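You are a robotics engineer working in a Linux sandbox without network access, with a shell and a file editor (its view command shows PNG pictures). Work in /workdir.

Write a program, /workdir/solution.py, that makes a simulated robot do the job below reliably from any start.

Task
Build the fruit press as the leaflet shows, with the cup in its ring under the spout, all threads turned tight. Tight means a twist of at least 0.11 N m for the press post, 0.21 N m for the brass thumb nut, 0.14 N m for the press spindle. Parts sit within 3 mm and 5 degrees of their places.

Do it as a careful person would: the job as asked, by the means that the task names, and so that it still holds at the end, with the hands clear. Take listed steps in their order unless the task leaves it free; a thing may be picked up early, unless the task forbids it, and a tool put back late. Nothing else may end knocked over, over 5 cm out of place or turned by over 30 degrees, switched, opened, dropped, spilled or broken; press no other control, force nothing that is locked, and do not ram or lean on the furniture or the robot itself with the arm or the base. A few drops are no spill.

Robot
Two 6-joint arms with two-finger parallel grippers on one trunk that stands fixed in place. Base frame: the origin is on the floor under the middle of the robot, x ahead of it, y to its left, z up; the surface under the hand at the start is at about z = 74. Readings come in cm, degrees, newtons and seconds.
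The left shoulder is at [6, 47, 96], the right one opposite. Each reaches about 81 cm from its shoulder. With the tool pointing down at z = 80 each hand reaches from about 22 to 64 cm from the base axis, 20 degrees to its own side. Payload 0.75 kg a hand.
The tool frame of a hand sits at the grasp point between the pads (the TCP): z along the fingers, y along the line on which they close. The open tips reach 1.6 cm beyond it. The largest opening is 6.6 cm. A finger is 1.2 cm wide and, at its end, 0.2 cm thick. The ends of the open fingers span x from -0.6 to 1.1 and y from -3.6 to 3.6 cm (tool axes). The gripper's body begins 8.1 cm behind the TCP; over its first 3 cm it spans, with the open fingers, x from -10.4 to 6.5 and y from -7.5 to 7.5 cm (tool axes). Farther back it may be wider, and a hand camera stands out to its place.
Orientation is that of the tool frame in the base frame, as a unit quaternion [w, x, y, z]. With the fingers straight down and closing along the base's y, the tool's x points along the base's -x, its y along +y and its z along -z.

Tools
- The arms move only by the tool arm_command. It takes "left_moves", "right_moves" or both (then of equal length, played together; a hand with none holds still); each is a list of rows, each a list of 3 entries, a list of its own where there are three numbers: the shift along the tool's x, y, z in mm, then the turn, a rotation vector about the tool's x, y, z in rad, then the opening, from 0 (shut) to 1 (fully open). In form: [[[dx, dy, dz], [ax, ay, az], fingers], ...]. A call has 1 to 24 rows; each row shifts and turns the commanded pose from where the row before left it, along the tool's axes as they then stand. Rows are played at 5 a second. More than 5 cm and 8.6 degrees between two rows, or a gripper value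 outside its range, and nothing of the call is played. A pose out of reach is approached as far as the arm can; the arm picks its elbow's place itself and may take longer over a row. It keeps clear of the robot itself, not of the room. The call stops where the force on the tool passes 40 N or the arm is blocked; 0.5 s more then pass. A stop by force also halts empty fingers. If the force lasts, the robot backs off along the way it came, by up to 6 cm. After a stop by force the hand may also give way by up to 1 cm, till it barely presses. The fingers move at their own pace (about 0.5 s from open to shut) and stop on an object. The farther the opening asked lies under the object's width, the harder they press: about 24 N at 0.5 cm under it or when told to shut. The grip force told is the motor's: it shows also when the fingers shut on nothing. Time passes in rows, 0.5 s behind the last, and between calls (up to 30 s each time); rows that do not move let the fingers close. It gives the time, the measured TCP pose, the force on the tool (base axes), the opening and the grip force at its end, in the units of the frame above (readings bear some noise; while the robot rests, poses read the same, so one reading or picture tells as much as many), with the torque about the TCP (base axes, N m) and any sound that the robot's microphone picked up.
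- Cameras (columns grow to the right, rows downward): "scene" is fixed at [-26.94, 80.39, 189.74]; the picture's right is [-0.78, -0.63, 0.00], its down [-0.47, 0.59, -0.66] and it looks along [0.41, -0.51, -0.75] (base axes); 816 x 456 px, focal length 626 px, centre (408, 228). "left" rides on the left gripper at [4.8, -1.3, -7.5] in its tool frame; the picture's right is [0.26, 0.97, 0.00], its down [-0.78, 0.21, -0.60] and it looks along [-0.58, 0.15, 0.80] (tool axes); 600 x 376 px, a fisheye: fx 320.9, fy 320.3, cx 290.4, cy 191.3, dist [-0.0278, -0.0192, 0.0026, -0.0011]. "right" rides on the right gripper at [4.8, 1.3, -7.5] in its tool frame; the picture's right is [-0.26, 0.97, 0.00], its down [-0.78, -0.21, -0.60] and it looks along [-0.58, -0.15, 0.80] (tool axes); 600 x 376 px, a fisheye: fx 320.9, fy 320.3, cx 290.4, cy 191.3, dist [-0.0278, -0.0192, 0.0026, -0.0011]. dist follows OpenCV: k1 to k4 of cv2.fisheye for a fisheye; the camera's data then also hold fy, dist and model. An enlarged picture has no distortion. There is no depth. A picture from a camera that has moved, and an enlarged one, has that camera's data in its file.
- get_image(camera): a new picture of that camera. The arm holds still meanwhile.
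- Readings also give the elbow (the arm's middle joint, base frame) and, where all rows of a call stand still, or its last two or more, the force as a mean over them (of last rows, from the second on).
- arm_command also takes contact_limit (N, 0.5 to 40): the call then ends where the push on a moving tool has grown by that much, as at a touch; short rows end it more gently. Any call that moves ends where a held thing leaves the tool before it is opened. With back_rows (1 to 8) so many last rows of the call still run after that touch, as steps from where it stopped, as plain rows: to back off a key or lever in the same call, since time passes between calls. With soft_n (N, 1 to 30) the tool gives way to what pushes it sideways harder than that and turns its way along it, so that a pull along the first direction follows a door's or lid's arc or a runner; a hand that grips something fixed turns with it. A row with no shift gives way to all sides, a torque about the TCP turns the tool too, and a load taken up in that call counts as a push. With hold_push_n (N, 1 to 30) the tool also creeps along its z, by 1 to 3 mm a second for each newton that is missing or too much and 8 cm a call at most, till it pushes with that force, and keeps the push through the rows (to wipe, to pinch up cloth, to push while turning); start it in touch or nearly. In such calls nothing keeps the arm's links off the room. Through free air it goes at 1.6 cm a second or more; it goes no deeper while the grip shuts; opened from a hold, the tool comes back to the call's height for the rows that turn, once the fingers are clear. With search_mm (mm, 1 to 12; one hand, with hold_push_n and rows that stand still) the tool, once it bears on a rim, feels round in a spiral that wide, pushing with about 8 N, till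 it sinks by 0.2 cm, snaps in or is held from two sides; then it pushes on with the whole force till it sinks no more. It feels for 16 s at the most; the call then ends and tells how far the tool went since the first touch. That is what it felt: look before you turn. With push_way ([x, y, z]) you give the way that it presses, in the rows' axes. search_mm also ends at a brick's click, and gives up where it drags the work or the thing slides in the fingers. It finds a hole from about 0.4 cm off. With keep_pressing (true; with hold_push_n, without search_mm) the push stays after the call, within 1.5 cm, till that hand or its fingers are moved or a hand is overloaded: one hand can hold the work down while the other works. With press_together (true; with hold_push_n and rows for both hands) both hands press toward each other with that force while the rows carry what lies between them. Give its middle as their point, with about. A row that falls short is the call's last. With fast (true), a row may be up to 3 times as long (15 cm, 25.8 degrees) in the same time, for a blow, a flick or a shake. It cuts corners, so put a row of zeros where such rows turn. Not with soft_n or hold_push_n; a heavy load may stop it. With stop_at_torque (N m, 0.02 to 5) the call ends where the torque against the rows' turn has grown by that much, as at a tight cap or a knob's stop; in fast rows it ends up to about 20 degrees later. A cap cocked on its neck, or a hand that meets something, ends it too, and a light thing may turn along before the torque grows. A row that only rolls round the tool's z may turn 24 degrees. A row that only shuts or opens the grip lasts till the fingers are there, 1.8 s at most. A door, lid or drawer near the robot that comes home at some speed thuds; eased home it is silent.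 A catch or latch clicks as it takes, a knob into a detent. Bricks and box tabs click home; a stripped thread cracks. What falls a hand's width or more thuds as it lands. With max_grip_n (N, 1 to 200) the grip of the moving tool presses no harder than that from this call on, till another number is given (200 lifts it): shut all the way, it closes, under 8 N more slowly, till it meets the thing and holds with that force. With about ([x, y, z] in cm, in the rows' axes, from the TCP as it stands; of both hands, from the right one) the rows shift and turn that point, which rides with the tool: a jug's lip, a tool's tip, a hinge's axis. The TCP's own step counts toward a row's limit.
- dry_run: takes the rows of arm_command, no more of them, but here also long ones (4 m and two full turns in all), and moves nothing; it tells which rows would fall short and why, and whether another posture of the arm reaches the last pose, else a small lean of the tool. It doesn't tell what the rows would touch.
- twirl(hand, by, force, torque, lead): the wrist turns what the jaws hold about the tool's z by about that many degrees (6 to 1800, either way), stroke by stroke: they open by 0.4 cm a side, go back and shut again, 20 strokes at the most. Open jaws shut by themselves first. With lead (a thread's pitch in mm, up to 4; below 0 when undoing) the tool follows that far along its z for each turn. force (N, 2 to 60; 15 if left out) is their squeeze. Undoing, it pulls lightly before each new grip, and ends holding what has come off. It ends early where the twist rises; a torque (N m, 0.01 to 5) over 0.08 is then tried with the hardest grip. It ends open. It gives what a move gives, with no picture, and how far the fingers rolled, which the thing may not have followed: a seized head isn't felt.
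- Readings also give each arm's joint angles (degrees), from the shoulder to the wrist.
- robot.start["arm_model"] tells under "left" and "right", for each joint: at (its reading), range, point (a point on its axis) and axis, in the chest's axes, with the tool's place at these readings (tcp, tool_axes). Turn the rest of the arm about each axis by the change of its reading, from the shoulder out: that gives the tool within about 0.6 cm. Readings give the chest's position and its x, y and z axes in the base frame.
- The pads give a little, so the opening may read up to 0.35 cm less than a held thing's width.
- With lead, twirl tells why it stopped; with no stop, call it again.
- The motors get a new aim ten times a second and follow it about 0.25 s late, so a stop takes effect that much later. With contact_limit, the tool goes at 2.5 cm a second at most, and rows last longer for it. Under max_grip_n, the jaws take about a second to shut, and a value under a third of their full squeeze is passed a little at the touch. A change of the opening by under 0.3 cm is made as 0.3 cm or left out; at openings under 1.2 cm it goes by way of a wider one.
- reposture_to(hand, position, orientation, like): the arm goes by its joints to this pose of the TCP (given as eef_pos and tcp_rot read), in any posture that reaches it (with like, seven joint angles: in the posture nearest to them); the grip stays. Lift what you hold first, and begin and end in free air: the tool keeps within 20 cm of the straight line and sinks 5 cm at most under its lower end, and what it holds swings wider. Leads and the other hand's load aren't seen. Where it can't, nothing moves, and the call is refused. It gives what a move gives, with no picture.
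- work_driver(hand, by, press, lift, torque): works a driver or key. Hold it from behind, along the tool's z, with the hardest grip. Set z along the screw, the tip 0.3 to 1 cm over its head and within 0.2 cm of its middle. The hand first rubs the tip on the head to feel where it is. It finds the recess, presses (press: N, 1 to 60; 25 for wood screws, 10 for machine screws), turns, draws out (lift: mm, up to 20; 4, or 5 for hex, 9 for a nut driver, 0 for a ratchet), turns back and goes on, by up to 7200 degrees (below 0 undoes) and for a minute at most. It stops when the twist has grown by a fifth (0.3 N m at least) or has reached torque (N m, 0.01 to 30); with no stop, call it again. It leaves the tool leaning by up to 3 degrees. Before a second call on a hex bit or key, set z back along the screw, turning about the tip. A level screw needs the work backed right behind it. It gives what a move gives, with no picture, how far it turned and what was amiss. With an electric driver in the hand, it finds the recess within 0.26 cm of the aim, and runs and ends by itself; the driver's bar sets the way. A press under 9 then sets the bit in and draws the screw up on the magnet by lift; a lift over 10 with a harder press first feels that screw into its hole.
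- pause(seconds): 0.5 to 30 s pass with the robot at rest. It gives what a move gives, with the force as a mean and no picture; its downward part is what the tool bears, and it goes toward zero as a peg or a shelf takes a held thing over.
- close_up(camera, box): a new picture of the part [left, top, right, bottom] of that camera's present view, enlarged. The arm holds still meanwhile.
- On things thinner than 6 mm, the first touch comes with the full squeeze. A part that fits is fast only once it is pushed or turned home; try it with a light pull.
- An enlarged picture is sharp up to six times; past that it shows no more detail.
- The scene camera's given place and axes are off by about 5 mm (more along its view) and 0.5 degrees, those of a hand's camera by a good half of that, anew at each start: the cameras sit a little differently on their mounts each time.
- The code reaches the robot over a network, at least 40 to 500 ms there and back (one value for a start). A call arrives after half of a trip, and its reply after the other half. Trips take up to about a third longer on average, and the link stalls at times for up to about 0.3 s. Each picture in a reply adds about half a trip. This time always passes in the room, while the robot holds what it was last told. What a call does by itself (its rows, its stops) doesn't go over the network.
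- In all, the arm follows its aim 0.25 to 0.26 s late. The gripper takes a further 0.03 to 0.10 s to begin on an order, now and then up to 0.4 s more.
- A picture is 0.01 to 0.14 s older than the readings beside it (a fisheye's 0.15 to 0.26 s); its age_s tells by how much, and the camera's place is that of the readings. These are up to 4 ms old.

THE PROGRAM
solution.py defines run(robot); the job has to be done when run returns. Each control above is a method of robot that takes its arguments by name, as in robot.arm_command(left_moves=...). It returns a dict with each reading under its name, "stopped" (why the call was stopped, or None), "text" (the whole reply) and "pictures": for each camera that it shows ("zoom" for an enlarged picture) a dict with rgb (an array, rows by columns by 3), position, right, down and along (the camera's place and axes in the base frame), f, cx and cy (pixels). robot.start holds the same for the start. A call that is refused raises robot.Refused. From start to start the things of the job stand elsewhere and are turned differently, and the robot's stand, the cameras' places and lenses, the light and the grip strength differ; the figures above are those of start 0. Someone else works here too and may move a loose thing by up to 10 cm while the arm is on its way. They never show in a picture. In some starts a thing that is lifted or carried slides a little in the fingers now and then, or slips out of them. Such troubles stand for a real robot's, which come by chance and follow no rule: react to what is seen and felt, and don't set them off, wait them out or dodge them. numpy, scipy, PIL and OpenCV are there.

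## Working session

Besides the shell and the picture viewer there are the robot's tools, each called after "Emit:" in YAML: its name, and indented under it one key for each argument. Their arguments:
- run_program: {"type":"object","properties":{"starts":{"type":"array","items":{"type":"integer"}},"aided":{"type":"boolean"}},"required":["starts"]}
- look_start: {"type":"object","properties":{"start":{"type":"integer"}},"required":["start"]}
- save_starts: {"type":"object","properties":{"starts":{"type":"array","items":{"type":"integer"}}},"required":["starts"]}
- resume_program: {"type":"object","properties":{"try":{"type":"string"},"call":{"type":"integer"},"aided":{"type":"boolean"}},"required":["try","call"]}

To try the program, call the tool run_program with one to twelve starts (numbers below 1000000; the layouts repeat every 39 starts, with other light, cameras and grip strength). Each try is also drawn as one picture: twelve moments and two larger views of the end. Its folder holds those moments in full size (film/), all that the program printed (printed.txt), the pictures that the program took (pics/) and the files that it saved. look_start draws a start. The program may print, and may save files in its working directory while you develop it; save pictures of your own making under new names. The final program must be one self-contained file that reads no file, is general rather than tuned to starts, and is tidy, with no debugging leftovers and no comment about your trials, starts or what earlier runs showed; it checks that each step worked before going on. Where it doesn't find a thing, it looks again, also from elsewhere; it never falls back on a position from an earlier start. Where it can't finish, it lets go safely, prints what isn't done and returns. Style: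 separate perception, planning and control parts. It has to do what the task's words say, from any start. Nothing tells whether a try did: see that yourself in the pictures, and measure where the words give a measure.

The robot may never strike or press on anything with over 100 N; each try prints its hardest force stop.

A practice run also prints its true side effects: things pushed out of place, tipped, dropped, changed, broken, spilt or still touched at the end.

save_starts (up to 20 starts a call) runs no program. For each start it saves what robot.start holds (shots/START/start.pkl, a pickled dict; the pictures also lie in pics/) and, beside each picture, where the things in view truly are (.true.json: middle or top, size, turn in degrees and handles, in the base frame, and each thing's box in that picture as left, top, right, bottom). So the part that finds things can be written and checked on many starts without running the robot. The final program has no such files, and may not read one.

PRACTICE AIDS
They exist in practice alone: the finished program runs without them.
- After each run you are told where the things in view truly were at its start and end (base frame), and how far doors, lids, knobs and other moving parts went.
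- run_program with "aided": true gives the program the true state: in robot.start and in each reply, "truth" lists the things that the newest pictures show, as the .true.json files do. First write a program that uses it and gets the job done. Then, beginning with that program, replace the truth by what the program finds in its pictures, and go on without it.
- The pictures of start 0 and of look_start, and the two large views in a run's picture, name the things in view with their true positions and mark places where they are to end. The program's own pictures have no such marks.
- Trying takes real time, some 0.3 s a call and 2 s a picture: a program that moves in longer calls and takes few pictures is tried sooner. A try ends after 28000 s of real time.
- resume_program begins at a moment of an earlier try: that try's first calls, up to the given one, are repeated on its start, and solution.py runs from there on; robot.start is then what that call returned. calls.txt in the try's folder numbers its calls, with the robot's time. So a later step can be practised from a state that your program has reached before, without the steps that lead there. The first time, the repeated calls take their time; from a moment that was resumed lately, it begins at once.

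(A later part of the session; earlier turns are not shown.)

```bash
cd /workdir; cat src/f_planning.py
```

```text
# ======================================================================================================================
# Planning: free paths, viewpoints and grasps
# ======================================================================================================================

TAKING_GAP, SWEEP_GAP, RELEASE_GAP, LIFT = 0.55, 0.5, 0.3, 2.8
HANDOVER_COST, RELAY_COST, AWKWARD = 3.0, 9.0, 7.0


class Stuck(Exception):
    """A step cannot be done the way it was tried."""


class Space:
    """The room that one arm has among some solids, with a given opening and perhaps a load (solids in the tool's frame)."""

    def __init__(self, chain, solids, opening=FULL_OPENING, load=()):
        self.chain, self.solids = chain, Solids(solids)
        self.groups = [finger_balls(opening), body_balls(chain.hand) + [0, 0, 0, 0.2]] + ([balls_in(load)] if load else [])

    def clearance(self, joints, enough=3.0):
        """How far the arm keeps from everything in each posture; far below zero where it cannot take the posture."""
        result = np.full(len(joints), -9.0)
        able = joint_room(joints) > -3
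        if able.any():
            elbow, wrist, tool = self.chain.frames(joints[able])
            links = np.concatenate([moved(frame, np.outer(np.linspace(*ends, 6), UP))
                                    for frame, ends in ((elbow, (-20, 0)), (wrist, (-25, -3)))], 1)
            sets = [(moved(tool, balls[:, :3]), balls[:, 3]) for balls in self.groups] + [(links, 3.5)]
            result[able] = np.min([self.solids.clearance(*balls, enough) for balls in sets], 0)
        return result

    def route(self, start, goal, margin=2.5, upright=None):
        """A joint path that keeps the margin, or near its ends as much of it as the ends have; or None.

        On the way an axis of the tool may have to stay about upright."""
        ends = np.array([start, goal])
        places, rooms = self.chain.tool(ends)[:, :3, 3], self.clearance(ends, margin)

        def leans(path):
            return np.zeros(len(path)) if upright is None else np.arccos((self.chain.tool(path)[:, 2, :3] @ upright).clip(-1, 1))

        def free(path):
            away = norm(self.chain.tool(path)[:, None, :3, 3] - places, axis=2)
            needed = np.minimum((rooms - 0.15 * np.abs(rooms) - 0.1 + 0.15 * away).min(1), margin - 0.1)
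            return (self.clearance(path, margin) >= needed) & (leans(path) < leans(ends).max() + 0.35)

        def leg(first, second):
            return np.linspace(first, second, 2 + int(np.abs((second - first) * [1, 1, 1, 0.4, 0.4, 0.25]).max() / 1.2))

        if free(leg(start, goal)).all():
            return leg(start, goal)
        random = np.random.default_rng(0)
        lifted = [self.chain.joints_for(shift(z=rise) @ tool @ shift(z=-back))
                  for tool in self.chain.tool(ends) for rise, back in ((4, 0), (9, 0), (0, 5), (7, 5), (15, 8))]
        blends = [start + (goal - start) * share for share in (0, 0.3, 0.7, 1)]
        raised = [q + [0, -back, -up, 0, 0, 0] for q in blends for back, up in ((12, -5), (25, -8), (40, -15), (15, 15))]
        loose = start + (goal - start) * random.random((40, 1)) + random.normal([0, -25, 5, 0, 0, 0], 18, (40, 6))
        nodes = np.vstack([lifted, raised, loose])
        if upright is not None:
            tools = self.chain.tool(np.vstack([np.linspace(start, goal, 7)[1:-1], raised, loose[:20]]))
            nodes = np.vstack([nodes, self.chain.joints_for(np.array([righted(tool, upright) for tool in tools]))])
        nodes = nodes[joint_room(nodes) > 0]
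        nodes = np.vstack([ends, nodes[free(nodes)]])
        lengths = norm((nodes[:, None] - nodes) * [1, 1, 0.8, 0.3, 0.4, 0.3], axis=2) + 6
        checked = {}
        while len(checked) < 250:
            order = shortest_way(lengths)
            if not order:
                break
            for pair in zip(order, order[1:]):
                if pair not in checked:
                    checked[pair] = free(leg(*nodes[list(pair)])).all()
                if not checked[pair]:
                    lengths[pair] = lengths[pair[::-1]] = np.inf
                    break
            else:
                return np.vstack([leg(nodes[i], nodes[j]) for i, j in zip(order, order[1:])])
        return None


def righted(tool, axis):
    """A tool pose, turned about its TCP by as little as it takes for an axis of the tool to point up."""
    across = np.cross(axis, tool[2, :3])
    return tool @ from_twist([0, 0, 0, *(across / (norm(across) + 1e-9) * math.atan2(norm(across), axis @ tool[2, :3]))])


def shortest_way(lengths):
    """The nodes on the shortest way from node 0 to node 1."""
    costs, before = lengths[0].copy(), np.zeros(len(lengths), int)
    for _ in range(5):
        through = costs[:, None] + lengths
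        before = np.where(through.min(0) < costs, through.argmin(0), before)
        costs = np.minimum(costs, through.min(0))
    order = [1] if np.isfinite(costs[1]) else []
    while order and order[0] != 0:
        order.insert(0, int(before[order[0]]))
    return order


def viewpoints(space, target, distances, margin=3.0):
    """Postures in which the hand's camera has a point in clear view beyond the fingers, and their distances."""
    swing, tilt, roll, distance = grid(np.arange(-75, 76, 25), np.arange(0, 61, 12), np.arange(-150, 151, 30), distances)
    tools = pointing((0, 0, 0), space.chain.bearing_to(target) + swing, tilt, roll)
    sight = np.array([-0.1, 0.05 * space.chain.side, 1.0])
    tools[:, :3, 3] = target - np.einsum("nij,nj->ni", tools[:, :3, :3], space.chain.mount[:3, 3] + np.outer(distance, sight))
    joints = space.chain.joints_for(tools)
    able = np.flatnonzero(joint_room(joints) > 3)
    able = able[space.clearance(joints[able], margin) >= margin]
    return joints[able], distance[able]


def side_view(space, present, points, hiders, other_eye, across, avoid=()):
    """A posture from which a hand's camera sees some points well: from another side than another eye does, as nearly
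    as may be along a line across, and not from the places to avoid."""
    target, hiders = points.mean(0), Solids(hiders)
    postures = np.vstack([present, viewpoints(space, target, (24, 32), 5.0)[0]])
    cameras = space.chain.camera(postures)
    sights, other = cameras[:, :3, 3] - target, (other_eye - target) / norm(other_eye - target)
    ways = sights / norm(sights, axis=1, keepdims=True)
    merits = 40 * norm(np.cross(ways, other), axis=1).clip(None, 0.85) + 30 * np.abs(ways @ across).clip(None, 0.65)
    merits -= 0.7 * norm(sights, axis=1) + 0.08 * np.abs(postures - present).max(1)
    for place in avoid:
        merits -= 2 * (12 - norm(cameras[:, :3, 3] - place, axis=1)).clip(0)
    ahead = moved(inv(cameras[0]), target)
    in_view = ahead[2] > 15 and abs(ahead[0]) < 0.55 * ahead[2] and -0.95 < ahead[1] / ahead[2] < -0.1
    merits[0] += 8 if in_view and space.clearance(present[None], 4.0)[0] >= 4 else -np.inf
    best = np.argsort(-merits)[:120]
    merits = merits[best] - [50 * hiders.hide(camera[:3, 3], points).mean() for camera in cameras[best]]
    note("side view", merit=merits.max(), stay=best[merits.argmax()] == 0, sight=sights[best[merits.argmax()]], across=abs(ways[best[merits.argmax()]] @ across))
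    return postures[best[merits.argmax()]] if np.isfinite(merits.max()) else None


def way_up(chain, joints, height):
    """A joint path that takes the fingers straight up, swinging them out only as far as the arm's reach asks."""
    tool, path = chain.tool(joints), [joints]
    bearing, tilt = chain.bearing_to(tool[:3, 3]), 0
    for z in np.arange(tool[2, 3] + 1, height + 1):
        for tilt in np.arange(tilt, 90, 1.0):
            swung = turn("z", bearing) @ turn("y", -tilt) @ turn("z", -bearing) @ tool
            posture = chain.joints_for(pose((*tool[:2, 3], z), swung[:3, :3]))
            if posture[2] > 35 and posture[4] < 118:
                path.append(posture)
                break


def parking(hand):
    return DRAWN[hand].joints_for(pointing((30, 41 * SIDES[hand], 118), -14 * SIDES[hand], 10))


def posture_cost(joints):
    """Grows as a joint nears an end of its range or the arm straightens; endless where no room is left to correct."""
    room = joint_room(joints)
    return np.where(room < 3, np.inf, ((13 - room).clip(0) / 6) ** 2 + ((48 - joints[..., 2]).clip(0) / 14) ** 2)


def opening_for(width, gap):
    return min(FULL_OPENING, width + 2 * gap)


def grip_costs(chain, solids, grips, frames, away, gap):
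    """The cost of each grip on a part in each of some poses: the open hand comes and goes along its fingers, the
    part along a shift that leads away."""
    tools = frames @ np.array([grip.tool for grip in grips])[:, None]
    widths, costs = (np.array([grip[k] for grip in grips])[:, None] for k in (1, 2))
    postures = [chain.joints_for(tools @ shift(z=-back)) for back in (0, 2, 5)]
    ends = [postures[0], postures[2], chain.joints_for(pose(away) @ tools)]
    costs = costs + np.max([posture_cost(joints) for joints in ends], 0) + 1.2 * (1 + tools[..., 2, 2])
    costs[np.ptp(ends, axis=0).max(-1) > 60] = np.inf
    for width in np.unique(widths):
        space, clear = Space(chain, solids, opening_for(width, gap)), np.full(costs.shape, 0.6)
        for joints in postures:
            chosen = np.isfinite(costs) & (widths == width) & (clear > 0.05)
            clear[chosen] = np.minimum(clear[chosen], space.clearance(joints[chosen], 0.6))
        costs += np.where(clear > 0.05, ((0.6 - clear) / 0.4) ** 2, np.inf)
    return costs


def other_hand(hand):
    return "left" if hand == "right" else "right"


def putting_costs(chain, solids, shape, grips, target):
    """The cost of each grip for each seat of a target and each way round that the part fits there."""
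    return np.stack([cost + np.max([grip_costs(chain, solids, grips, seat @ turn("z", -turned) @ shape.symmetries,
                                               target.way_out(seat), RELEASE_GAP) for turned in {0, target.lead_in}], 0)
                     for seat, cost in zip(target.seats, target.costs)], 1)


def meeting(giver, taker, held, shape, costs, solids):
    """Where one hand, holding a part, can give it to the other, whose grips have some costs.

    Gives the cost of that, the giver's joints and the taker's grip, or None."""
    offers = []
    in_the_way = Solids(placed(held.tool, hand_solids(held.width, 2 * RELEASE_GAP))
                        + placed(held.tool @ shift(z=-3), hand_solids(held.width + 2 * RELEASE_GAP)))
    for k in np.argsort(costs)[:min(60, np.isfinite(costs).sum())]:
        grip = shape.grips[k]
        balls, tools = np.vstack([finger_balls(opening_for(grip.width, TAKING_GAP)), body_balls(taker.hand)]), shape.symmetries @ grip.tool
        room = np.min([in_the_way.clearance(moved(tools @ shift(z=-back), balls[:, :3]), balls[:, 3], 1.5) for back in (0, 3)], 0)
        offers += [Grip(tool, grip.width, costs[k] + 1.5 - free) for tool, free in zip(tools, room) if free > 0.3]
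    offers = sorted(offers, key=lambda grip: grip.cost)[:150]
    x, y, z, swing, tilt, roll = grid((29, 37), (-9, 0, 9), (106,), (-45, -20, 0, 20, 45), (5, 20, 35, 50, 65), (-75, -45, -20, 0, 20, 45, 75))
    tools = pointing(np.c_[x, y, z], swing - 60 * giver.side, tilt, roll)
    postures = giver.joints_for(tools)
    ease = posture_cost(postures) + posture_cost(giver.joints_for(tools @ shift(z=-5)))
    postures, frames, ease = postures[ease < 2], tools[ease < 2] @ inv(held.tool), ease[ease < 2]
    if not offers:
        return None
    takes = frames @ np.array([grip.tool for grip in offers])[:, None]
    totals = np.array([grip.cost for grip in offers])[:, None] + ease + 3 * (1 - np.abs(frames[:, 2, 2]))
    totals += np.maximum(posture_cost(taker.joints_for(takes)), posture_cost(taker.joints_for(takes @ shift(z=-5))))
    for offer, place in zip(*np.unravel_index(np.argsort(totals, axis=None)[:min(40, np.isfinite(totals).sum())], totals.shape)):
        giving = Space(giver, solids, held.width, placed(inv(held.tool), shape.solids))
        taking = Space(taker, solids + giver.solids(postures[place], held.width)[:2])
        if min(giving.clearance(postures[place][None]), taking.clearance(taker.joints_for(takes[offer, place])[None])) > 2:
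            return totals[offer, place], postures[place], offers[offer]
    return None


Pick = namedtuple("Pick", "cost hand part variant grip")


def plan_pick(world, parts, target):
    """The hand, the part out of some alike and the grip with which a target is best served: straight, by way of the
    other hand, or else by setting the part down for a new grip."""
    shape, target, picks, takes, puts = parts[0].shape, target.within(world.press), [], {}, {}
    variants = np.concatenate([shape.symmetries @ lean for lean in [np.eye(4), *shape.leans]])
    frames = np.concatenate([part.pose @ variants for part in parts])
    chains = world.calibration.chains
    for hand, chain in chains.items():
        takes[hand] = grip_costs(chain, world.obstacles(parts if len(parts) == 1 else ()), shape.grips, frames, LIFT * UP, TAKING_GAP)
        takes[hand] += np.tile(np.arange(len(variants)) >= len(shape.symmetries), len(parts))
        puts[hand] = putting_costs(chain, world.obstacles(parts), shape, shape.grips, target).min((1, 2))
        puts[hand][puts[hand] > AWKWARD - 1] = np.inf

    def pick(hand, k, cost):
        part, variant = divmod(takes[hand][k].argmin(), len(variants))
        return Pick(cost + takes[hand][k].min(), hand, parts[part], variants[variant], shape.grips[k])

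    for hand in SIDES:
        k = (takes[hand].min(1) + puts[hand]).argmin()
        picks += [pick(hand, k, puts[hand][k]), pick(hand, takes[hand].min(1).argmin(), RELAY_COST)]
    for hand in SIDES:
        ease = takes[hand].min(1)
        for k in np.argsort(ease + np.random.default_rng(0).random(len(ease)))[:8]:
            if ease[k] + HANDOVER_COST + puts[other_hand(hand)].min() < min(pick.cost for pick in picks):
                met = meeting(chains[hand], chains[other_hand(hand)], shape.grips[k], shape, puts[other_hand(hand)], world.obstacles(parts))
                picks += [pick(hand, k, HANDOVER_COST + met[0])] if met else []
    return min(picks, key=lambda pick: pick.cost)


def free_spots(world, part):
    """Poses on the bench, or on the board's front corners, at which a part can rest clear of all else."""
    shape = part.shape
    radius = norm(moved(shape.stance, shape.corners)[:, :2], axis=1).max()
    spots = standing(*grid(np.arange(radius - 20.5, 12, 3), np.arange(-48, 49, 3), 0))
    if radius < 3.2:
        spots = np.concatenate([standing(-12, both(8.5), BOARD_TOP), spots])
    floor = np.stack(grid(np.arange(-15, 16.0), np.arange(-15, 16.0), 0.7), 1)
    floor, spots = floor[norm(floor, axis=1) < radius + 2], world.press @ spots
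    return spots[Solids(world.obstacles([part])).clearance(moved(spots, floor), 0.5, 0.2) > 0.1] @ shape.stance


def plan_rest(world, chain, part, grip, target):
    """The pose at which a hand should set its load down: close by, or where a target is then served best; or None."""
    spots = free_spots(world, part)
    middle = chain.stand[:3, 3] * [0, 0 if target else 0.5, 0] + [32, 0, TABLE]
    spots = spots[np.argsort(norm(spots[:, :3, 3] - middle, axis=1))[:24], None] @ part.shape.symmetries
    costs = grip_costs(chain, world.obstacles([part]), [grip], spots.reshape(-1, 4, 4), LIFT * UP, RELEASE_GAP)
    costs, rests = costs.reshape(len(spots), -1), []
    for k in np.flatnonzero(costs.min(1) < AWKWARD)[:12:2]:
        resting = Part(part.name, part.shape)
        resting.pose = spots[k, costs[k].argmin()]
        rests.append((costs[k].min() + (plan_pick(world, [resting], target).cost if target else 0), resting.pose))
    return min(rests, key=lambda rest: rest[0], default=(0, None))[1]


class Sweep(namedtuple("Sweep", "merit hand hold tilt bearings")):
    """How a hand turns a round part: its tilt, and the bearings that it passes in one stroke, clockwise."""

    def tools(self, frames, bearings):
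        return frames @ pinching((0, 0, self.hold.height), bearings, self.tilt, self.hold.depth)


def nimble(joints):
    """Whether postures are far enough from the ends of the joints' ranges and from a straight elbow or wrist."""
    return (joint_room(joints) > 4) & (joints[..., 2] > 36) & (joints[..., 4] > 18)


def longest_run(able, joints):
    """The indices of the longest stretch of a round of postures that an arm can pass in one go."""
    runs = [[]]
    for k in np.tile(np.arange(len(able)), 2):
        if not able[k] or np.abs(joints[k] - joints[k - 1]).max() > 15:
            runs.append([])
        runs[-1] += [k] * int(able[k])
    return max(runs, key=len)


def plan_sweep(chain, solids, frames, hold):
    """The best way for an arm to turn a part that sinks from the first pose to the last."""
    space, bearings, sweeps = Space(chain, solids, opening_for(hold.width, SWEEP_GAP)), np.arange(180, -180, -5.0), []
    for tilt in range(-70, 71, 5):
        sweep = Sweep(0, chain.hand, hold, tilt, bearings)
        postures = [chain.joints_for(sweep.tools(frame, bearings)) for frame in frames]
        able = nimble(np.array(postures)).all(0)
        for joints in postures:
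            able[able] = space.clearance(joints[able], 0.3) >= 0.3
        run = longest_run(able, postures[0])
        if len(run) > 4:
            span = 5 * (len(run) - 1)
            sweeps.append(sweep._replace(merit=min(span, 200) - abs(tilt), bearings=bearings[run[0]] - np.arange(0, span + 1, 5)))
    return max(sweeps, default=None)


class Crank(namedtuple("Crank", "merit hand bearing tilt first")):
    """How shut fingers push the spindle's bar round: their bearing and tilt, and the azimuth at which a stroke begins.

    The angles of a stroke count clockwise from there; the bar runs some degrees ahead of the fingers."""

    RADIUS, DIP, SPAN, AHEAD, HOP = 3.3, 1.3, 215, 26, shift(z=3.5)

    @property
    def finger(self):
        """The point of the tool that is level with the bar."""
        return PAD_MIDDLE, 0, FINGER_TIP - self.DIP / math.cos(math.radians(self.tilt))

    def tools(self, foot, angles):
        """The tool's poses at some angles of a stroke, for a spindle whose foot is at a given place."""
        places = moved(standing(*foot, self.first - np.asarray(angles)), (self.RADIUS, 0, BAR_HEIGHT))
        return pinching(places, self.bearing, self.tilt, FINGER_TIP - self.finger[2])

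    def angle_of(self, tool, foot):
        x, y, _ = moved(tool, self.finger) - foot
        return wrapped(self.first - math.degrees(math.atan2(y, x)) - self.SPAN / 2) + self.SPAN / 2

    def way_at(self, angle):
        """The direction in which fingers at an angle have to push the bar."""
        return turn("z", self.first - angle - self.AHEAD - 90)[:3, 0]

    def entry(self, chain, spindle):
        """The first angle at which the fingers can come down beside the bar of a spindle with this pose."""
        angles, space = np.arange(0, 180, 5), Space(chain, placed(spindle, SPINDLE.solids[2:]), 0)
        tools = self.tools(spindle[:3, 3], angles)
        room = np.min([space.clearance(chain.joints_for(shift(z=rise) @ tools), 0.7) for rise in (0, 1, 2)], 0)
        return angles[room.round(2).argmax()]


def plan_crank(chain, solids, top, home):
    """The best way for an arm to crank the spindle, whose foot sinks from one place to another."""
    bearing, angles, cranks = chain.bearing_to(top), np.arange(0, Crank.SPAN + 1, 5), []
    high, low = Space(chain, solids + placed(pose(top), SPINDLE.solids[:2]), 0), Space(chain, solids, 0)
    for tilt, early in itertools.product(range(0, 61, 5), (75, 90, 105)):
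        crank = Crank(-tilt - early / 10, chain.hand, bearing, tilt, bearing + 180 + early)
        postures = chain.joints_for(np.array([crank.tools(top, angles), crank.tools(home, angles), Crank.HOP @ crank.tools(top, angles)]))
        if nimble(postures).all() and min(high.clearance(postures[0]).min(), low.clearance(postures[1]).min()) > 0.2:
            cranks.append(crank)
    return max(cranks, default=None)
```

```bash
cd /workdir; sed -n 1,290p src/h_job.py
```

```text
# ======================================================================================================================
# The job
# ======================================================================================================================

SHORT_STROKE, FIRM_TWIST, CRANK_PUSH = 35, 0.24, 11.0

# Rounds of the first look: where, from the press, each hand's camera looks on its own side, and where the scene's.
SURVEYS = [(((-12, 10), (14, 12), (14, 38), (-8, 46), (-6, 28)), ((28, -25),)),
           (((-14, 22), (4, 18), (22, 26), (6, 52), (-14, 56)), ((0, -42), (0, -10), (0, 22), (0, 50), (28, 10)))]


class Job:
    def __init__(self, robot):
        start = robot.start
        self.robot = robot
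        self.calibration = Calibration({hand: inv(tool_reading(start, hand)) @ Picture(start["pictures"][hand]).stated for hand in SIDES})
        self.arms = {}
        self.arms.update({hand: Arm(robot, chain, self.arms) for hand, chain in self.calibration.chains.items()})
        self.world = World(self.calibration)
        self.eyes = Eyes(robot, self.world, self.arms)

    def other(self, arm):
        return self.arms[other_hand(arm.hand)]

    def space(self, arm, opening=None, without=()):
        """The room that an arm has as things stand."""
        other, load = self.other(arm), arm.load and placed(arm.in_tool, arm.load.shape.solids)
        solids = self.world.obstacles(without) + other.solids + other.load_solids
        return Space(arm.chain, solids, max(arm.width, arm.opening) if opening is None else opening, load)

    def make_room(self, arm, postures):
        """Parks the other arm if it is in the way of some postures."""
        other = self.other(arm)
        if not other.load and Space(arm.chain, other.solids).clearance(postures).min() < 3:
            self.park(other)

    def route(self, arm, joints, margin):
        """A free way to a posture, if possible one that keeps the load upright; or None."""
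        space = self.space(arm)
        path = space.route(arm.joints, joints, margin, arm.in_tool[:3, 2]) if arm.load else None
        return space.route(arm.joints, joints, margin) if path is None else path

    def go(self, arm, joints, margin=2.5):
        """Takes an arm to a posture on a free way."""
        if np.isnan(joints).any():
            raise Stuck(f"the place is out of the {arm.hand} arm's reach")
        if np.abs(joints - arm.joints).max() < 0.01:
            return
        self.make_room(arm, joints[None])
        path = self.route(arm, joints, margin)
        if path is None and np.abs(joints - parking(arm.hand)).max() > 5:
            self.park(self.other(arm))
            path = self.route(arm, joints, margin)
        if path is None:
            raise Stuck(f"no free way for the {arm.hand} arm")
        if not arm.follow(path, 0.8 if arm.load else 1.0):
            raise Stuck(f"the {arm.hand} arm was stopped on its way")

    def park(self, arm):
        if np.abs(arm.joints - parking(arm.hand)).max() > 5:
            self.go(arm, parking(arm.hand))
        if not arm.in_step:
            arm.get_in_step()

    def wake(self):
        """Brings both hands over the bench; one that starts by the wall or beyond it first climbs clear of it."""
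        sure = self.eyes.overview(self.robot.start)
        for arm in self.arms.values():
            aside = arm.tool[1, 3] - self.world.press[1, 3]
            if aside > 45:
                if aside < 72 and arm.tool[2, 3] < WALL_TOP - 2:
                    arm.follow(np.linspace(arm.joints, arm.joints + [20, 0, 0, 0, 0, 0], 9), 0.5)
                arm.follow(way_up(arm.chain, arm.joints, WALL_TOP + 9), 0.5)
                arm.follow(np.linspace(arm.joints, np.where([1, 0, 0, 0, 0, 1], parking(arm.hand), arm.joints), 30))
            arm.follow(np.linspace(arm.joints, parking(arm.hand), 30))
            arm.get_in_step()
        if not sure:
            self.eyes.overview(self.robot.get_image(camera="scene"))

    def calibrate(self, arm):
        """Looks at the press from postures that differ as much as they can."""
        hand, calibration = arm.hand, self.calibration
        tried = [arm.joints]
        while len(tried) < 15:
            count = sum(sighting.hand == hand for sighting in calibration.sightings)
            if count >= 7:
                return
            margin = 5.0 if count < 2 else 3.0
            postures, far = viewpoints(self.space(arm), moved(calibration.press, (-2, 0, 5)), (26, 32, 40), margin)
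            novelty = norm((postures[:, None] - tried) * [2, 1.5, 1, 0.7, 1, 0.5], axis=2).min(1)
            downward = -arm.chain.tool(postures)[:, 2, 2]
            merit = np.minimum(novelty, 40 + 30 * count) - far - 0.12 * np.abs(postures - arm.joints).max(1)
            tried.append(postures[(merit + 100 * downward / (1 + count)).argmax()])
            self.go(arm, tried[-1], margin)
            self.eyes.sight_press(hand)
        raise Stuck(f"the {hand} camera does not find the press")

    def look_at(self, arm, target, distances, avoid=()):
        """Moves a camera to look down at a point, if it can from a place that differs from those to avoid."""
        postures, far = viewpoints(self.space(arm), target, distances)
        if len(postures):
            tools = arm.chain.tool(postures)
            merit = -150 * tools[:, 2, 2] - far - 0.15 * np.abs(postures - arm.joints).max(1)
            for place in avoid:
                merit -= 6 * (15 - norm((tools @ arm.chain.mount)[:, :3, 3] - place, axis=1)).clip(0)
            self.go(arm, postures[merit.argmax()])
        return len(postures) > 0

    def survey(self):
        """Calibrates both arms and finds all parts; for those that do not show at once, it looks from other places."""
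        world, pictures = self.world, []
        for arm in self.arms.values():
            self.calibrate(arm)
            self.park(arm)
        self.eyes.align_scene()
        for spots, overlooked in SURVEYS:
            for arm in self.arms.values():
                for x, y in spots:
                    if self.look_at(arm, moved(world.press, (x, y * SIDES[arm.hand], 2)), (40, 46)):
                        pictures.append(self.eyes.scan(arm.hand))
                self.park(arm)
            pictures += [self.eyes.overlook(moved(world.press, (x, y, 0)), 20) for x, y in overlooked]
            for part in world.loose:
                if part.pose is None:
                    world.put(part, self.eyes.search(part, pictures))
            unseen = [part for part in world.loose if part.pose is None and part is not world.leaflet]
            self.pictures = pictures
            if not unseen:
                world.surveyed = True
                return
        raise Stuck(f"the {unseen[0].name} is not found")

    def lost(self, part, sign):
        """Takes note that a part is not where it was thought to be, and gives the trouble to raise."""
        self.world.lose(part, part.pose)
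        return Stuck(f"the {part.name} has to be found again: {sign}")

    def find(self, part, target):
        """Looks for a missing part from several places: first about where it was last seen, then all over the bench."""
        world, near, pictures = self.world, moved(part.last_seen, part.shape.middle), []
        guesses = [frame for frame in (part.last_seen, part.taken_at, world.press @ target.seats[0], world.press @ target.home)
                   if frame is not None and norm(frame[:2, 3] - near[:2]) < 8]
        all_over = [moved(world.press, (x, y * side, 0)) for side in (1, -1) for x, y in SURVEYS[0][0]]
        for spots, about in (([near] * 2, near), ([near], near), (all_over, None)):
            for x, y, _ in spots:
                spot = np.array([x, y, TABLE + 2])
                arm = min(self.arms.values(), key=lambda arm: norm(arm.chain.stand[:3, 3] - spot))
                if self.look_at(arm, spot, (36, 42), [picture.camera[:3, 3] for picture in pictures]):
                    pictures.append(self.eyes.scan(arm.hand))
            seen = self.eyes.search(part, pictures, about, guesses) if pictures else None
            if seen is not None:
                part.last_seen = None
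                world.settle(part, seen, target)
                return
        raise Stuck(f"the {part.name} is not found")

    def study(self, part):
        """Measures from two places close by how a part lies on its side, as it may lean on something."""
        middle, pictures = moved(part.pose, part.shape.middle), []
        arm = min(self.arms.values(), key=lambda arm: norm(arm.chain.stand[:3, 3] - middle))
        for _ in range(2):
            if self.look_at(arm, middle, (17, 20, 24), [picture.camera[:3, 3] for picture in pictures]):
                pictures.append(self.eyes.photograph(arm.hand, moved(part.pose, part.shape.corners), 0.1, [part]))
        for shifts, degrees in ((0.7, 7), (0.3, 4)):
            seen = self.eyes.measure(part, pictures, part.pose, [spread_about(part.pose, pose(middle), shifts, degrees)])
            if seen is None:
                raise self.lost(part, "it no longer lies where it did")
            part.pose = seen

    def close_on(self, arm, part, frame, grip):
        """From a little way back, shuts the fingers on a part that has some pose. Tells whether they hold it."""
        goal = frame @ grip.tool
        arm.line(goal @ shift(z=-1.8), 0.5)
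        arm.approach(goal, -1.2 * goal[:3, 2], [(PAD_MIDDLE, 0, 1.0)], 0.2, 4)
        if arm.stopped:
            return False
        error = to_twist(inv(goal) @ arm.tool)
        arm.open_to(0)
        note("closed", part.name, width=arm.width, wanted=grip.width, error=error * [1, 1, 1, 57, 57, 57], grip=self.robot.last[arm.hand + "_gripper_force"])
        if not -0.45 < arm.width - grip.width < 0.25:
            return False
        arm.load, arm.load_width, arm.in_tool = part, arm.width, inv(grip.tool @ from_twist(error * [1, 0, 1, 0, 1, 0]))
        return True

    def let_go(self, arm):
        arm.load = None
        if not arm.opening:
            arm.open_to(opening_for(arm.width + 0.1, RELEASE_GAP))
        arm.withdraw(2, 0.25)
        arm.withdraw(3, 0.5)

    def lift(self, arm, way):
        """Lifts a load out of its seat. Tells whether it came; one that binds is eased and then pulled straight up."""
        start = arm.tool
        for attempt in range(3):
            if attempt:
                arm.relax()
                arm.push((PAD_MIDDLE, 0, 1.0), (2 + 2 * attempt) * UP)
            arm.line(pose(way) @ start, 0.3, free=False)
            note("lifted", rise=(arm.tool - start)[:3, 3], force=arm.force)
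            if (arm.tool - start)[2, 3] > way[2] - 1.2:
                return True
        arm.line(start, 0.3, free=False)
        return False

    def pick_up(self, parts, target):
        """Takes one of some like parts. Gives the arm that holds it."""
        world = self.world
        if lean_of(parts[0].pose) > 20:
            self.study(parts[0])
        cost, hand, part, variant, grip = plan_pick(world, parts, target)
        if not np.isfinite(cost):
            raise Stuck(f"no hand can grip the {part.name}")
        note("pick", part.name, hand, cost=cost, width=grip.width, at=moved(grip.tool, (PAD_MIDDLE, 0, 1)), tilt=180 - lean_of(part.pose @ variant @ grip.tool))
        arm = self.arms[hand]
        arm.opening = opening_for(grip.width, TAKING_GAP)
        self.go(arm, arm.chain.joints_for(part.pose @ variant @ grip.tool @ shift(z=-5)))
        if not self.eyes.locate(hand, part):
            raise self.lost(part, "it is no longer where it was")
        if not self.close_on(arm, part, part.pose @ variant, grip):
            raise self.lost(part, "the fingers missed it")
        part.taken_at, in_press = part.pose, inv(world.press) @ part.pose
        world.take_out(part, None)
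        by_seat = norm((in_press - target.seats[0])[:3, 3]) < 2.5
        if not self.lift(arm, world.press[:3, :3] @ target.way_out(in_press) if by_seat else LIFT * UP):
            part.pose = arm.load_pose
            self.let_go(arm)
            raise Stuck(f"the {part.name} binds in its seat")
        return arm

    def hand_over(self, giver, target):
        """Passes a load to the other hand. Tells whether there is a way to do that."""
        taker, part, world = self.other(giver), giver.load, self.world
        costs = putting_costs(taker.chain, world.obstacles(), part.shape, part.shape.grips, target.within(world.press)).min((1, 2))
        met = meeting(giver.chain, taker.chain, giver.grip, part.shape, np.where(costs < AWKWARD - 1, costs, np.inf), world.obstacles())
        if not met:
            return False
        _, posture, grip = met
        note("hand over", part.name, cost=met[0], at=moved(grip.tool, (PAD_MIDDLE, 0, 1)))
        self.go(giver, posture)
        self.eyes.measure_load(giver, [self.eyes.photograph(giver.hand, moved(giver.load_pose, part.shape.corners))])
        taker.opening = opening_for(grip.width, TAKING_GAP)
        self.go(taker, taker.chain.joints_for(giver.load_pose @ grip.tool @ shift(z=-5)))
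        seen = self.eyes.locate_load(taker, giver)
        if seen is None or not self.close_on(taker, part, seen, grip):
            raise Stuck(f"the {taker.hand} hand does not get hold of the {part.name}")
        self.let_go(giver)
        self.park(giver)
        return True

    def set_down(self, arm, target=None):
        """Puts a load on a free spot, from where a target can be served if one is given."""
        part = arm.load
        spot = plan_rest(self.world, arm.chain, part, arm.grip, target)
        if spot is None:
            raise Stuck(f"there is no place to set the {part.name} down")
        note("set down", part.name, at=(inv(self.world.press) @ spot)[:3, 3])
        self.go(arm, arm.chain.joints_for(shift(z=LIFT) @ spot @ inv(arm.in_tool)))
        arm.line(shift(z=-0.4) @ spot @ inv(arm.in_tool), 0.25, free=False)
        arm.relax()
        part.pose = pose((*arm.load_pose[:2, 3], spot[2, 3]), spot[:3, :3])
        self.let_go(arm)

    def choose_seat(self, arm, target):
        """The seat at which a hand can best let go of its load, turning the load's frame to suit; or None."""
        shape, world = arm.load.shape, self.world
        costs = putting_costs(arm.chain, world.obstacles(), shape, [arm.grip], target.within(world.press))[0]
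        seat, way = np.unravel_index(costs.argmin(), costs.shape)
        note("seat", target.name, cost=costs.min(), seat=seat)
        if costs.min() > AWKWARD:
            return None
        arm.in_tool = arm.in_tool @ inv(shape.symmetries[way])
        return target.seats[seat]

    def attend(self, arm, joints, frame, shape, avoid=()):
        """Before a hand goes to a posture, brings the other one's camera to watch a part that will then have a pose."""
        other, world = self.other(arm), self.world
        coming = arm.chain.solids(joints, arm.width)
        points = moved(frame, shape.corners + (shape.middle - shape.corners) * [0, 0, 0.1])
        points = np.vstack([points, *[points[points[:, 2] < points[:, 2].mean()]] * 2])
        space = Space(other.chain, world.obstacles() + arm.solids + arm.load_solids + coming + placed(frame, shape.solids))
        posture = side_view(space, other.joints, points, world.part_solids() + coming, arm.chain.camera(joints)[:3, 3],
                            arm.chain.tool(joints)[:3, 1], avoid)
        if posture is not None:
            self.go(other, posture)

    def look_at_seat(self, shape, *frames):
        points = np.vstack([moved(frame, shape.corners) for frame in frames])
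        return [self.eyes.at_press(hand, points) for hand in SIDES]
```

```bash
cd /workdir; sed -n 290,560p src/h_job.py
```

```text
    def aim(self, arm, target, seat, avoid):
        """Brings a load to hover by its seat and measures it from two sides. Tells whether it hangs about as thought."""
        shape, press, thought = arm.load.shape, self.world.press, arm.in_tool
        hover = press @ pose(target.way_out(seat)) @ seat
        posture = arm.chain.joints_for(hover @ inv(thought))
        self.attend(arm, posture, hover, shape, avoid)
        self.go(arm, posture)
        seen = self.eyes.measure_load(arm, self.look_at_seat(shape, arm.load_pose, press @ seat))
        return seen and gap_between(thought, arm.in_tool)[1] < 7

    def put_in(self, arm, target, seat):
        """Feeds a load into its seat. Tells whether it went in; if not, it is drawn out again."""
        press, corners, floor = self.world.press, arm.load.shape.corners, seat[2, 3]

        def tool_at(height):
            return press @ shift(z=height - floor) @ seat @ inv(arm.in_tool)

        def height():
            return (inv(press) @ arm.load_pose)[2, 3]

        lead = seat @ standing(0, 0, -0.3, -np.linspace(0, target.lead_in, 10)[1:])
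        if target.lead_in:
            self.make_room(arm, arm.chain.joints_for(press @ lead @ inv(arm.in_tool)))
        if height() > target.mouth + 2:
            arm.line(tool_at(target.mouth + 1.1), 0.3)
        above = 0.3 if target.thread else 0.05
        foot = moved(arm.in_tool, corners[corners[:, 2] < 0.5])
        arm.approach(tool_at(target.mouth + above), 0.8 * UP, foot, target.play, loose=UP, sunk=above + 0.35)
        lag, entered = np.clip(height() - target.mouth - above, 0, 0.8), max(target.mouth - 0.3, (target.mouth + floor) / 2)
        for goal in (target.mouth - 0.75, floor - 0.25, floor - 0.7):
            if goal < target.mouth - 0.7:
                arm.line(tool_at(goal - lag) @ arm.bias, 0.22, free=False)
                note("pushed", goal=goal - floor, lag=lag, at=to_twist(inv(press @ seat) @ arm.load_pose) * [1, 1, 1, 57, 57, 57], force=arm.force)
                if height() > entered or height() < floor + 0.15:
                    break
        if not floor - 0.35 < height() < min(floor + 0.3, entered):
            arm.line(tool_at(target.mouth + target.hover[2]), 0.25, free=False)
            return False
        if target.lead_in:
            arm.venture(press @ shift(z=-lag) @ lead @ inv(arm.in_tool) @ arm.bias, 0.35, free=False)
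            note("led in", at=to_twist(inv(press @ seat) @ arm.load_pose) * [1, 1, 1, 57, 57, 57], force=arm.force, torque=arm.torque)
        return True

    def slide_in(self, arm, target, seat):
        """Sets a load down short of its seat and slides it there. Tells whether it got there; if not, it is drawn back."""
        press = self.world.press
        goal, back = press @ shift(z=-0.1) @ seat @ inv(arm.in_tool), press[:3, :3] @ (target.hover * [1, 1, 0])
        arm.line(pose(back) @ goal, 0.25, free=False)
        arm.line(pose(back / 3) @ goal, 0.25, free=False)
        off = arm.approach(goal, back / 3, [arm.in_tool[:3, 3]], target.play, loose=UP)
        note("slid", at=to_twist(inv(self.world.press @ seat) @ arm.load_pose) * [1, 1, 1, 57, 57, 57], force=arm.force)
        if off > 0.2:
            arm.line(pose(back) @ goal, 0.25, free=False)
        return off <= 0.2

    def inspect(self, arm, part, doubt):
        """Measures a part that this hand has let go of in the press, and checks that it sits in its place."""
        world, target = self.world, part.target
        for attempt in range(2):
            self.attend(arm, arm.joints, part.pose, part.shape, [self.other(arm).eye] * attempt)
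            pictures = self.look_at_seat(part.shape, part.pose)
            seen = self.eyes.measure(part, pictures, world.press @ part.seat, [doubt, 9 * doubt])
            if seen is not None:
                note("placed", part.name, off=to_twist(inv(world.press @ part.seat) @ seen) * [1, 1, 1, 57, 57, 57], at=(inv(world.press) @ seen)[:3, 3], yaw=yaw_of(inv(world.press) @ seen))
            if seen is not None and (attempt or target.holds(part.shape, inv(world.press) @ seen)):
                world.settle(part, seen, target)
                if not part.target:
                    raise Stuck(f"the {part.name} does not sit in its place")
                return
        raise self.lost(part, "it is not seen in its place")

    def fit_part(self, shape, target):
        """Brings a part of some shape into its seat."""
        eyes = []
        for attempt in range(8):
            arm = next((arm for arm in self.arms.values() if arm.load), None) or self.pick_up(self.world.supply(shape), target)
            part, seat = arm.load, self.choose_seat(arm, target)
            if seat is None:
                if not self.hand_over(arm, target):
                    self.set_down(arm, target)
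            elif self.aim(arm, target, seat, eyes[attempt % 2:]) and (self.slide_in if target.hover[0] else self.put_in)(arm, target, seat):
                arm.relax()
                yaw = yaw_of(inv(self.world.press) @ arm.load_pose)
                self.world.build_in(part, standing(*seat[:3, 3], yaw) if target.thread else target.home, target)
                self.let_go(arm)
                self.inspect(arm, part, spread([0.1, 0.1, 0.3], [2, 2, 3]))
                return
            else:
                eyes.append(self.other(arm).eye)
        raise Stuck(f"the {target.name} does not go in")

    def stroke(self, arm, sweep, part, degrees, steps=1, **options):
        """Grips a part, turns it by up to some degrees, and swings back open.

        Gives the turn, and the greatest twist at the ends of the steps in which it was made."""
        thread, bearings = part.target.thread, sweep.bearings[:1 + round(degrees / 5)]
        frames = self.world.press @ part.seat @ shift(z=thread.pitch * (bearings - bearings[0]) / 360)
        tools, twists = sweep.tools(frames, bearings), []
        arm.open_to(0)
        if not -0.45 < arm.width - thread.hold.width < 0.25:
            raise self.lost(part, "the fingers that were to turn it missed it")
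        for piece in np.array_split(tools[1:], min(steps, len(tools) - 1)):
            through = arm.trace(piece, 1.3 if degrees > SHORT_STROKE else 0.7, free=False, **options)
            twists.append(arm.torque[2])
            if not through:
                break
        reached = gap_between(tools, arm.tool)[1].argmin()
        note("stroke", turned=bearings[0] - bearings[reached], width=arm.width, twist=np.array(twists), off=to_twist(inv(tools[reached]) @ arm.tool)[:3], true=tr(self.robot, 'press post' if thread is POST_THREAD else 'brass thumb nut'))
        arm.opening = opening_for(thread.hold.width, SWEEP_GAP)
        if not through or steps > 1:
            arm.open_to(arm.opening)
        if not through:
            arm.get_in_step()
        arm.trace(sweep.tools(frames[reached], bearings[reached::-1]), 1.3)
        return bearings[0] - bearings[reached], max(twists)

    def screw_home(self, part, target):
        """Turns a post or a nut, which sits on its thread, down till it is tight.

        Long strokes take it most of the way. In short ones the fingers, which hold more than the twist that is asked
        for, slip on it without being thrown off. The last stroke goes in steps, to read the twist."""
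        thread, world, home = target.thread, self.world, target.home
        ends = [world.press @ target.seats[0], world.press @ home]
        sweeps = [plan_sweep(arm.chain, world.obstacles([part]), ends, thread.hold) for arm in self.arms.values()]
        if not any(sweeps):
            raise Stuck(f"no hand can turn the {target.name}")
        sweep = max(sweep for sweep in sweeps if sweep)
        arm = self.arms[sweep.hand]
        note("sweep", sweep.hand, tilt=sweep.tilt, span=np.ptp(sweep.bearings))

        def seat_with(left):
            return home @ shift(z=thread.pitch * left / 360)

        for attempt in range(4):
            left = np.clip(360 * (part.seat[2, 3] - home[2, 3]) / thread.pitch, 0, 360 * thread.turns)
            long_strokes = attempt < 2 and left > 450
            self.make_room(arm, arm.chain.joints_for(sweep.tools(ends[0], sweep.bearings)))
            arm.opening = opening_for(thread.hold.width, SWEEP_GAP)
            world.build_in(part, seat_with(left), target)
            first = sweep.tools(part.pose, sweep.bearings[0])
            self.go(arm, arm.chain.joints_for(first @ shift(z=-2)))
            arm.line(first, 0.4)
            due, twists = left - 240 if long_strokes else min(1.3 * left + 120, 700), [0, 0]
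            while due > 20 and min(twists[-2:]) < FIRM_TWIST:
                if long_strokes:
                    turned, twist = self.stroke(arm, sweep, part, due, stop_at_torque=0.27)
                    due = due if turned > min(due, np.ptp(sweep.bearings)) - 30 else 0
                else:
                    turned, twist = self.stroke(arm, sweep, part, SHORT_STROKE)
                due, left, twists = due - max(turned, 20), max(0, left - turned), twists + [twist]
                world.build_in(part, seat_with(left), target)
            twist = 0 if long_strokes else self.stroke(arm, sweep, part, SHORT_STROKE, 7)[1]
            self.let_go(arm)
            self.inspect(arm, part, spread([0.03, 0.03, 0.3], [0.2, 0.2, 2]))
            if part.seat[2, 3] - home[2, 3] < 0.06 and twist > 1.25 * thread.twist:
                return
        raise Stuck(f"the {target.name} does not get tight")

    def push_round(self, arm, crank, foot, start):
        """Makes one stroke of a crank. Tells whether the bar has stood firm against a hard push."""
        for angle in np.arange(start, crank.SPAN, 30):
            tools = crank.tools(foot, np.linspace(angle, min(angle + 30, crank.SPAN), 4)[1:])
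            arm.trace(tools, 0.35, free=False)
            reached = crank.angle_of(arm.tool, foot)
            lag = crank.angle_of(tools[-1], foot) - reached
            note("push", angle=int(reached), lag=lag, up=(arm.tool - tools[-1])[2, 3], F=-arm.force @ crank.way_at(reached))
            if lag > 15 or arm.stopped:
                for share in (0.6, 0.8, 1.0):
                    before = crank.angle_of(arm.tool, foot)
                    arm.push(crank.finger, share * CRANK_PUSH * (crank.way_at(before) - 0.2 * UP))
                    felt, went = -arm.force @ crank.way_at(before), crank.angle_of(arm.tool, foot) - reached
                    note("lean", went=went, up=(arm.tool - tools[-1])[2, 3], F=felt, force=arm.force, radius=norm((moved(arm.tool, crank.finger) - foot)[:2]))
                    if went > 30 or arm.stopped:
                        break
                arm.relax()
                return went < 30 and felt > 0.75 * CRANK_PUSH
        return False

    def crank_home(self, part, target):
        """Pushes the spindle's bar round, half a turn at a time, till the spindle bears hard on the ram."""
        world, pitch = self.world, target.thread.pitch
        ends = [(world.press @ seat)[:3, 3] for seat in (target.seats[0], target.home)]
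        cranks = [plan_crank(arm.chain, world.obstacles([part]), *ends) for arm in self.arms.values()]
        if not any(cranks):
            raise Stuck(f"no hand can turn the {target.name}")
        crank = max(crank for crank in cranks if crank)
        arm = self.arms[crank.hand]
        note("crank", crank)
        for _ in range(2 * target.thread.turns + 6):
            arm.opening, foot = 0, part.pose[:3, 3]
            start = crank.entry(arm.chain, part.pose)
            bar = start + (crank.first - yaw_of(part.pose) - start) % 180
            self.make_room(arm, arm.chain.joints_for(crank.tools(foot, np.linspace(start, crank.SPAN, 6))))
            self.go(arm, arm.chain.joints_for(crank.HOP @ crank.tools(foot, start)), 1.0)
            arm.line(crank.tools(foot, start), 0.4, free=False)
            firm = self.push_round(arm, crank, foot, start)
            reached = crank.angle_of(arm.tool, foot)
            if not arm.in_step:
                arm.get_in_step()
            arm.line(crank.tools(foot, reached - 8), 0.35, free=False)
            arm.line(crank.HOP @ crank.tools(foot, reached - 8), 0.4)
            turned = max(0, reached + crank.AHEAD - bar)
            world.build_in(part, part.seat @ standing(0, 0, -pitch * turned / 360, -turned), target)
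            self.inspect(arm, part, spread([0.05, 0.05, 0.12], [0.7, 0.7, 10]))
            if firm and part.seat[2, 3] < target.home[2, 3] + 0.3:
                arm.opening = FULL_OPENING / 2
                return
        raise Stuck(f"the {target.name} does not get tight")

    def install(self, shape, target):
        """Does one step of the leaflet, or what is left of it."""
        for part in self.world.missing:
            self.find(part, target)
        if not self.world.seated(target):
            self.fit_part(shape, target)
        if target.thread:
            (self.screw_home if target.thread.hold else self.crank_home)(self.world.seated(target), target)

    def free_hands(self):
        """After some trouble, takes the push off both arms and draws empty hands back from what they are at."""
        for arm in self.arms.values():
            if not arm.in_step:
                arm.get_in_step()
            if not arm.load and (not arm.opening or self.space(arm).clearance(arm.joints[None])[0] < 1):
                arm.relax()
                self.let_go(arm)

    def persist(self, work, *details, attempts=6):
        """Does some work, and after each trouble gets the hands free and takes it up again."""
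        for attempt in range(attempts):
            try:
                if attempt:
                    self.free_hands()
                return work(*details)
            except (Stuck, self.robot.Refused) as trouble:
                if isinstance(trouble, Slipped):
                    self.world.lose(trouble.part, trouble.frame)
                if attempt == attempts - 1:
                    raise Stuck(trouble) from trouble
                print(f"Trying again, since {trouble}.")
                note("trouble", trouble)

    def stand_clear(self):
        """Sets down whatever a hand still holds and takes both hands away from the press."""
        for arm in self.arms.values():
            if arm.load:
                self.set_down(arm)
        for arm in self.arms.values():
            self.park(arm)


def run(robot):
    job, steps = Job(robot), list(STEPS)
    try:
        job.persist(job.wake, attempts=2)
        job.persist(job.survey, attempts=3)
        while steps:
            job.persist(job.install, *steps[0])
            steps.pop(0)
    except Stuck as trouble:
        print(f"Not done, since {trouble}: {', '.join(target.name for _, target in steps)}.")
    try:
        job.persist(job.stand_clear, attempts=3)
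    except Stuck as trouble:
        print(f"The hands are not clear of the work, since {trouble}.")
```

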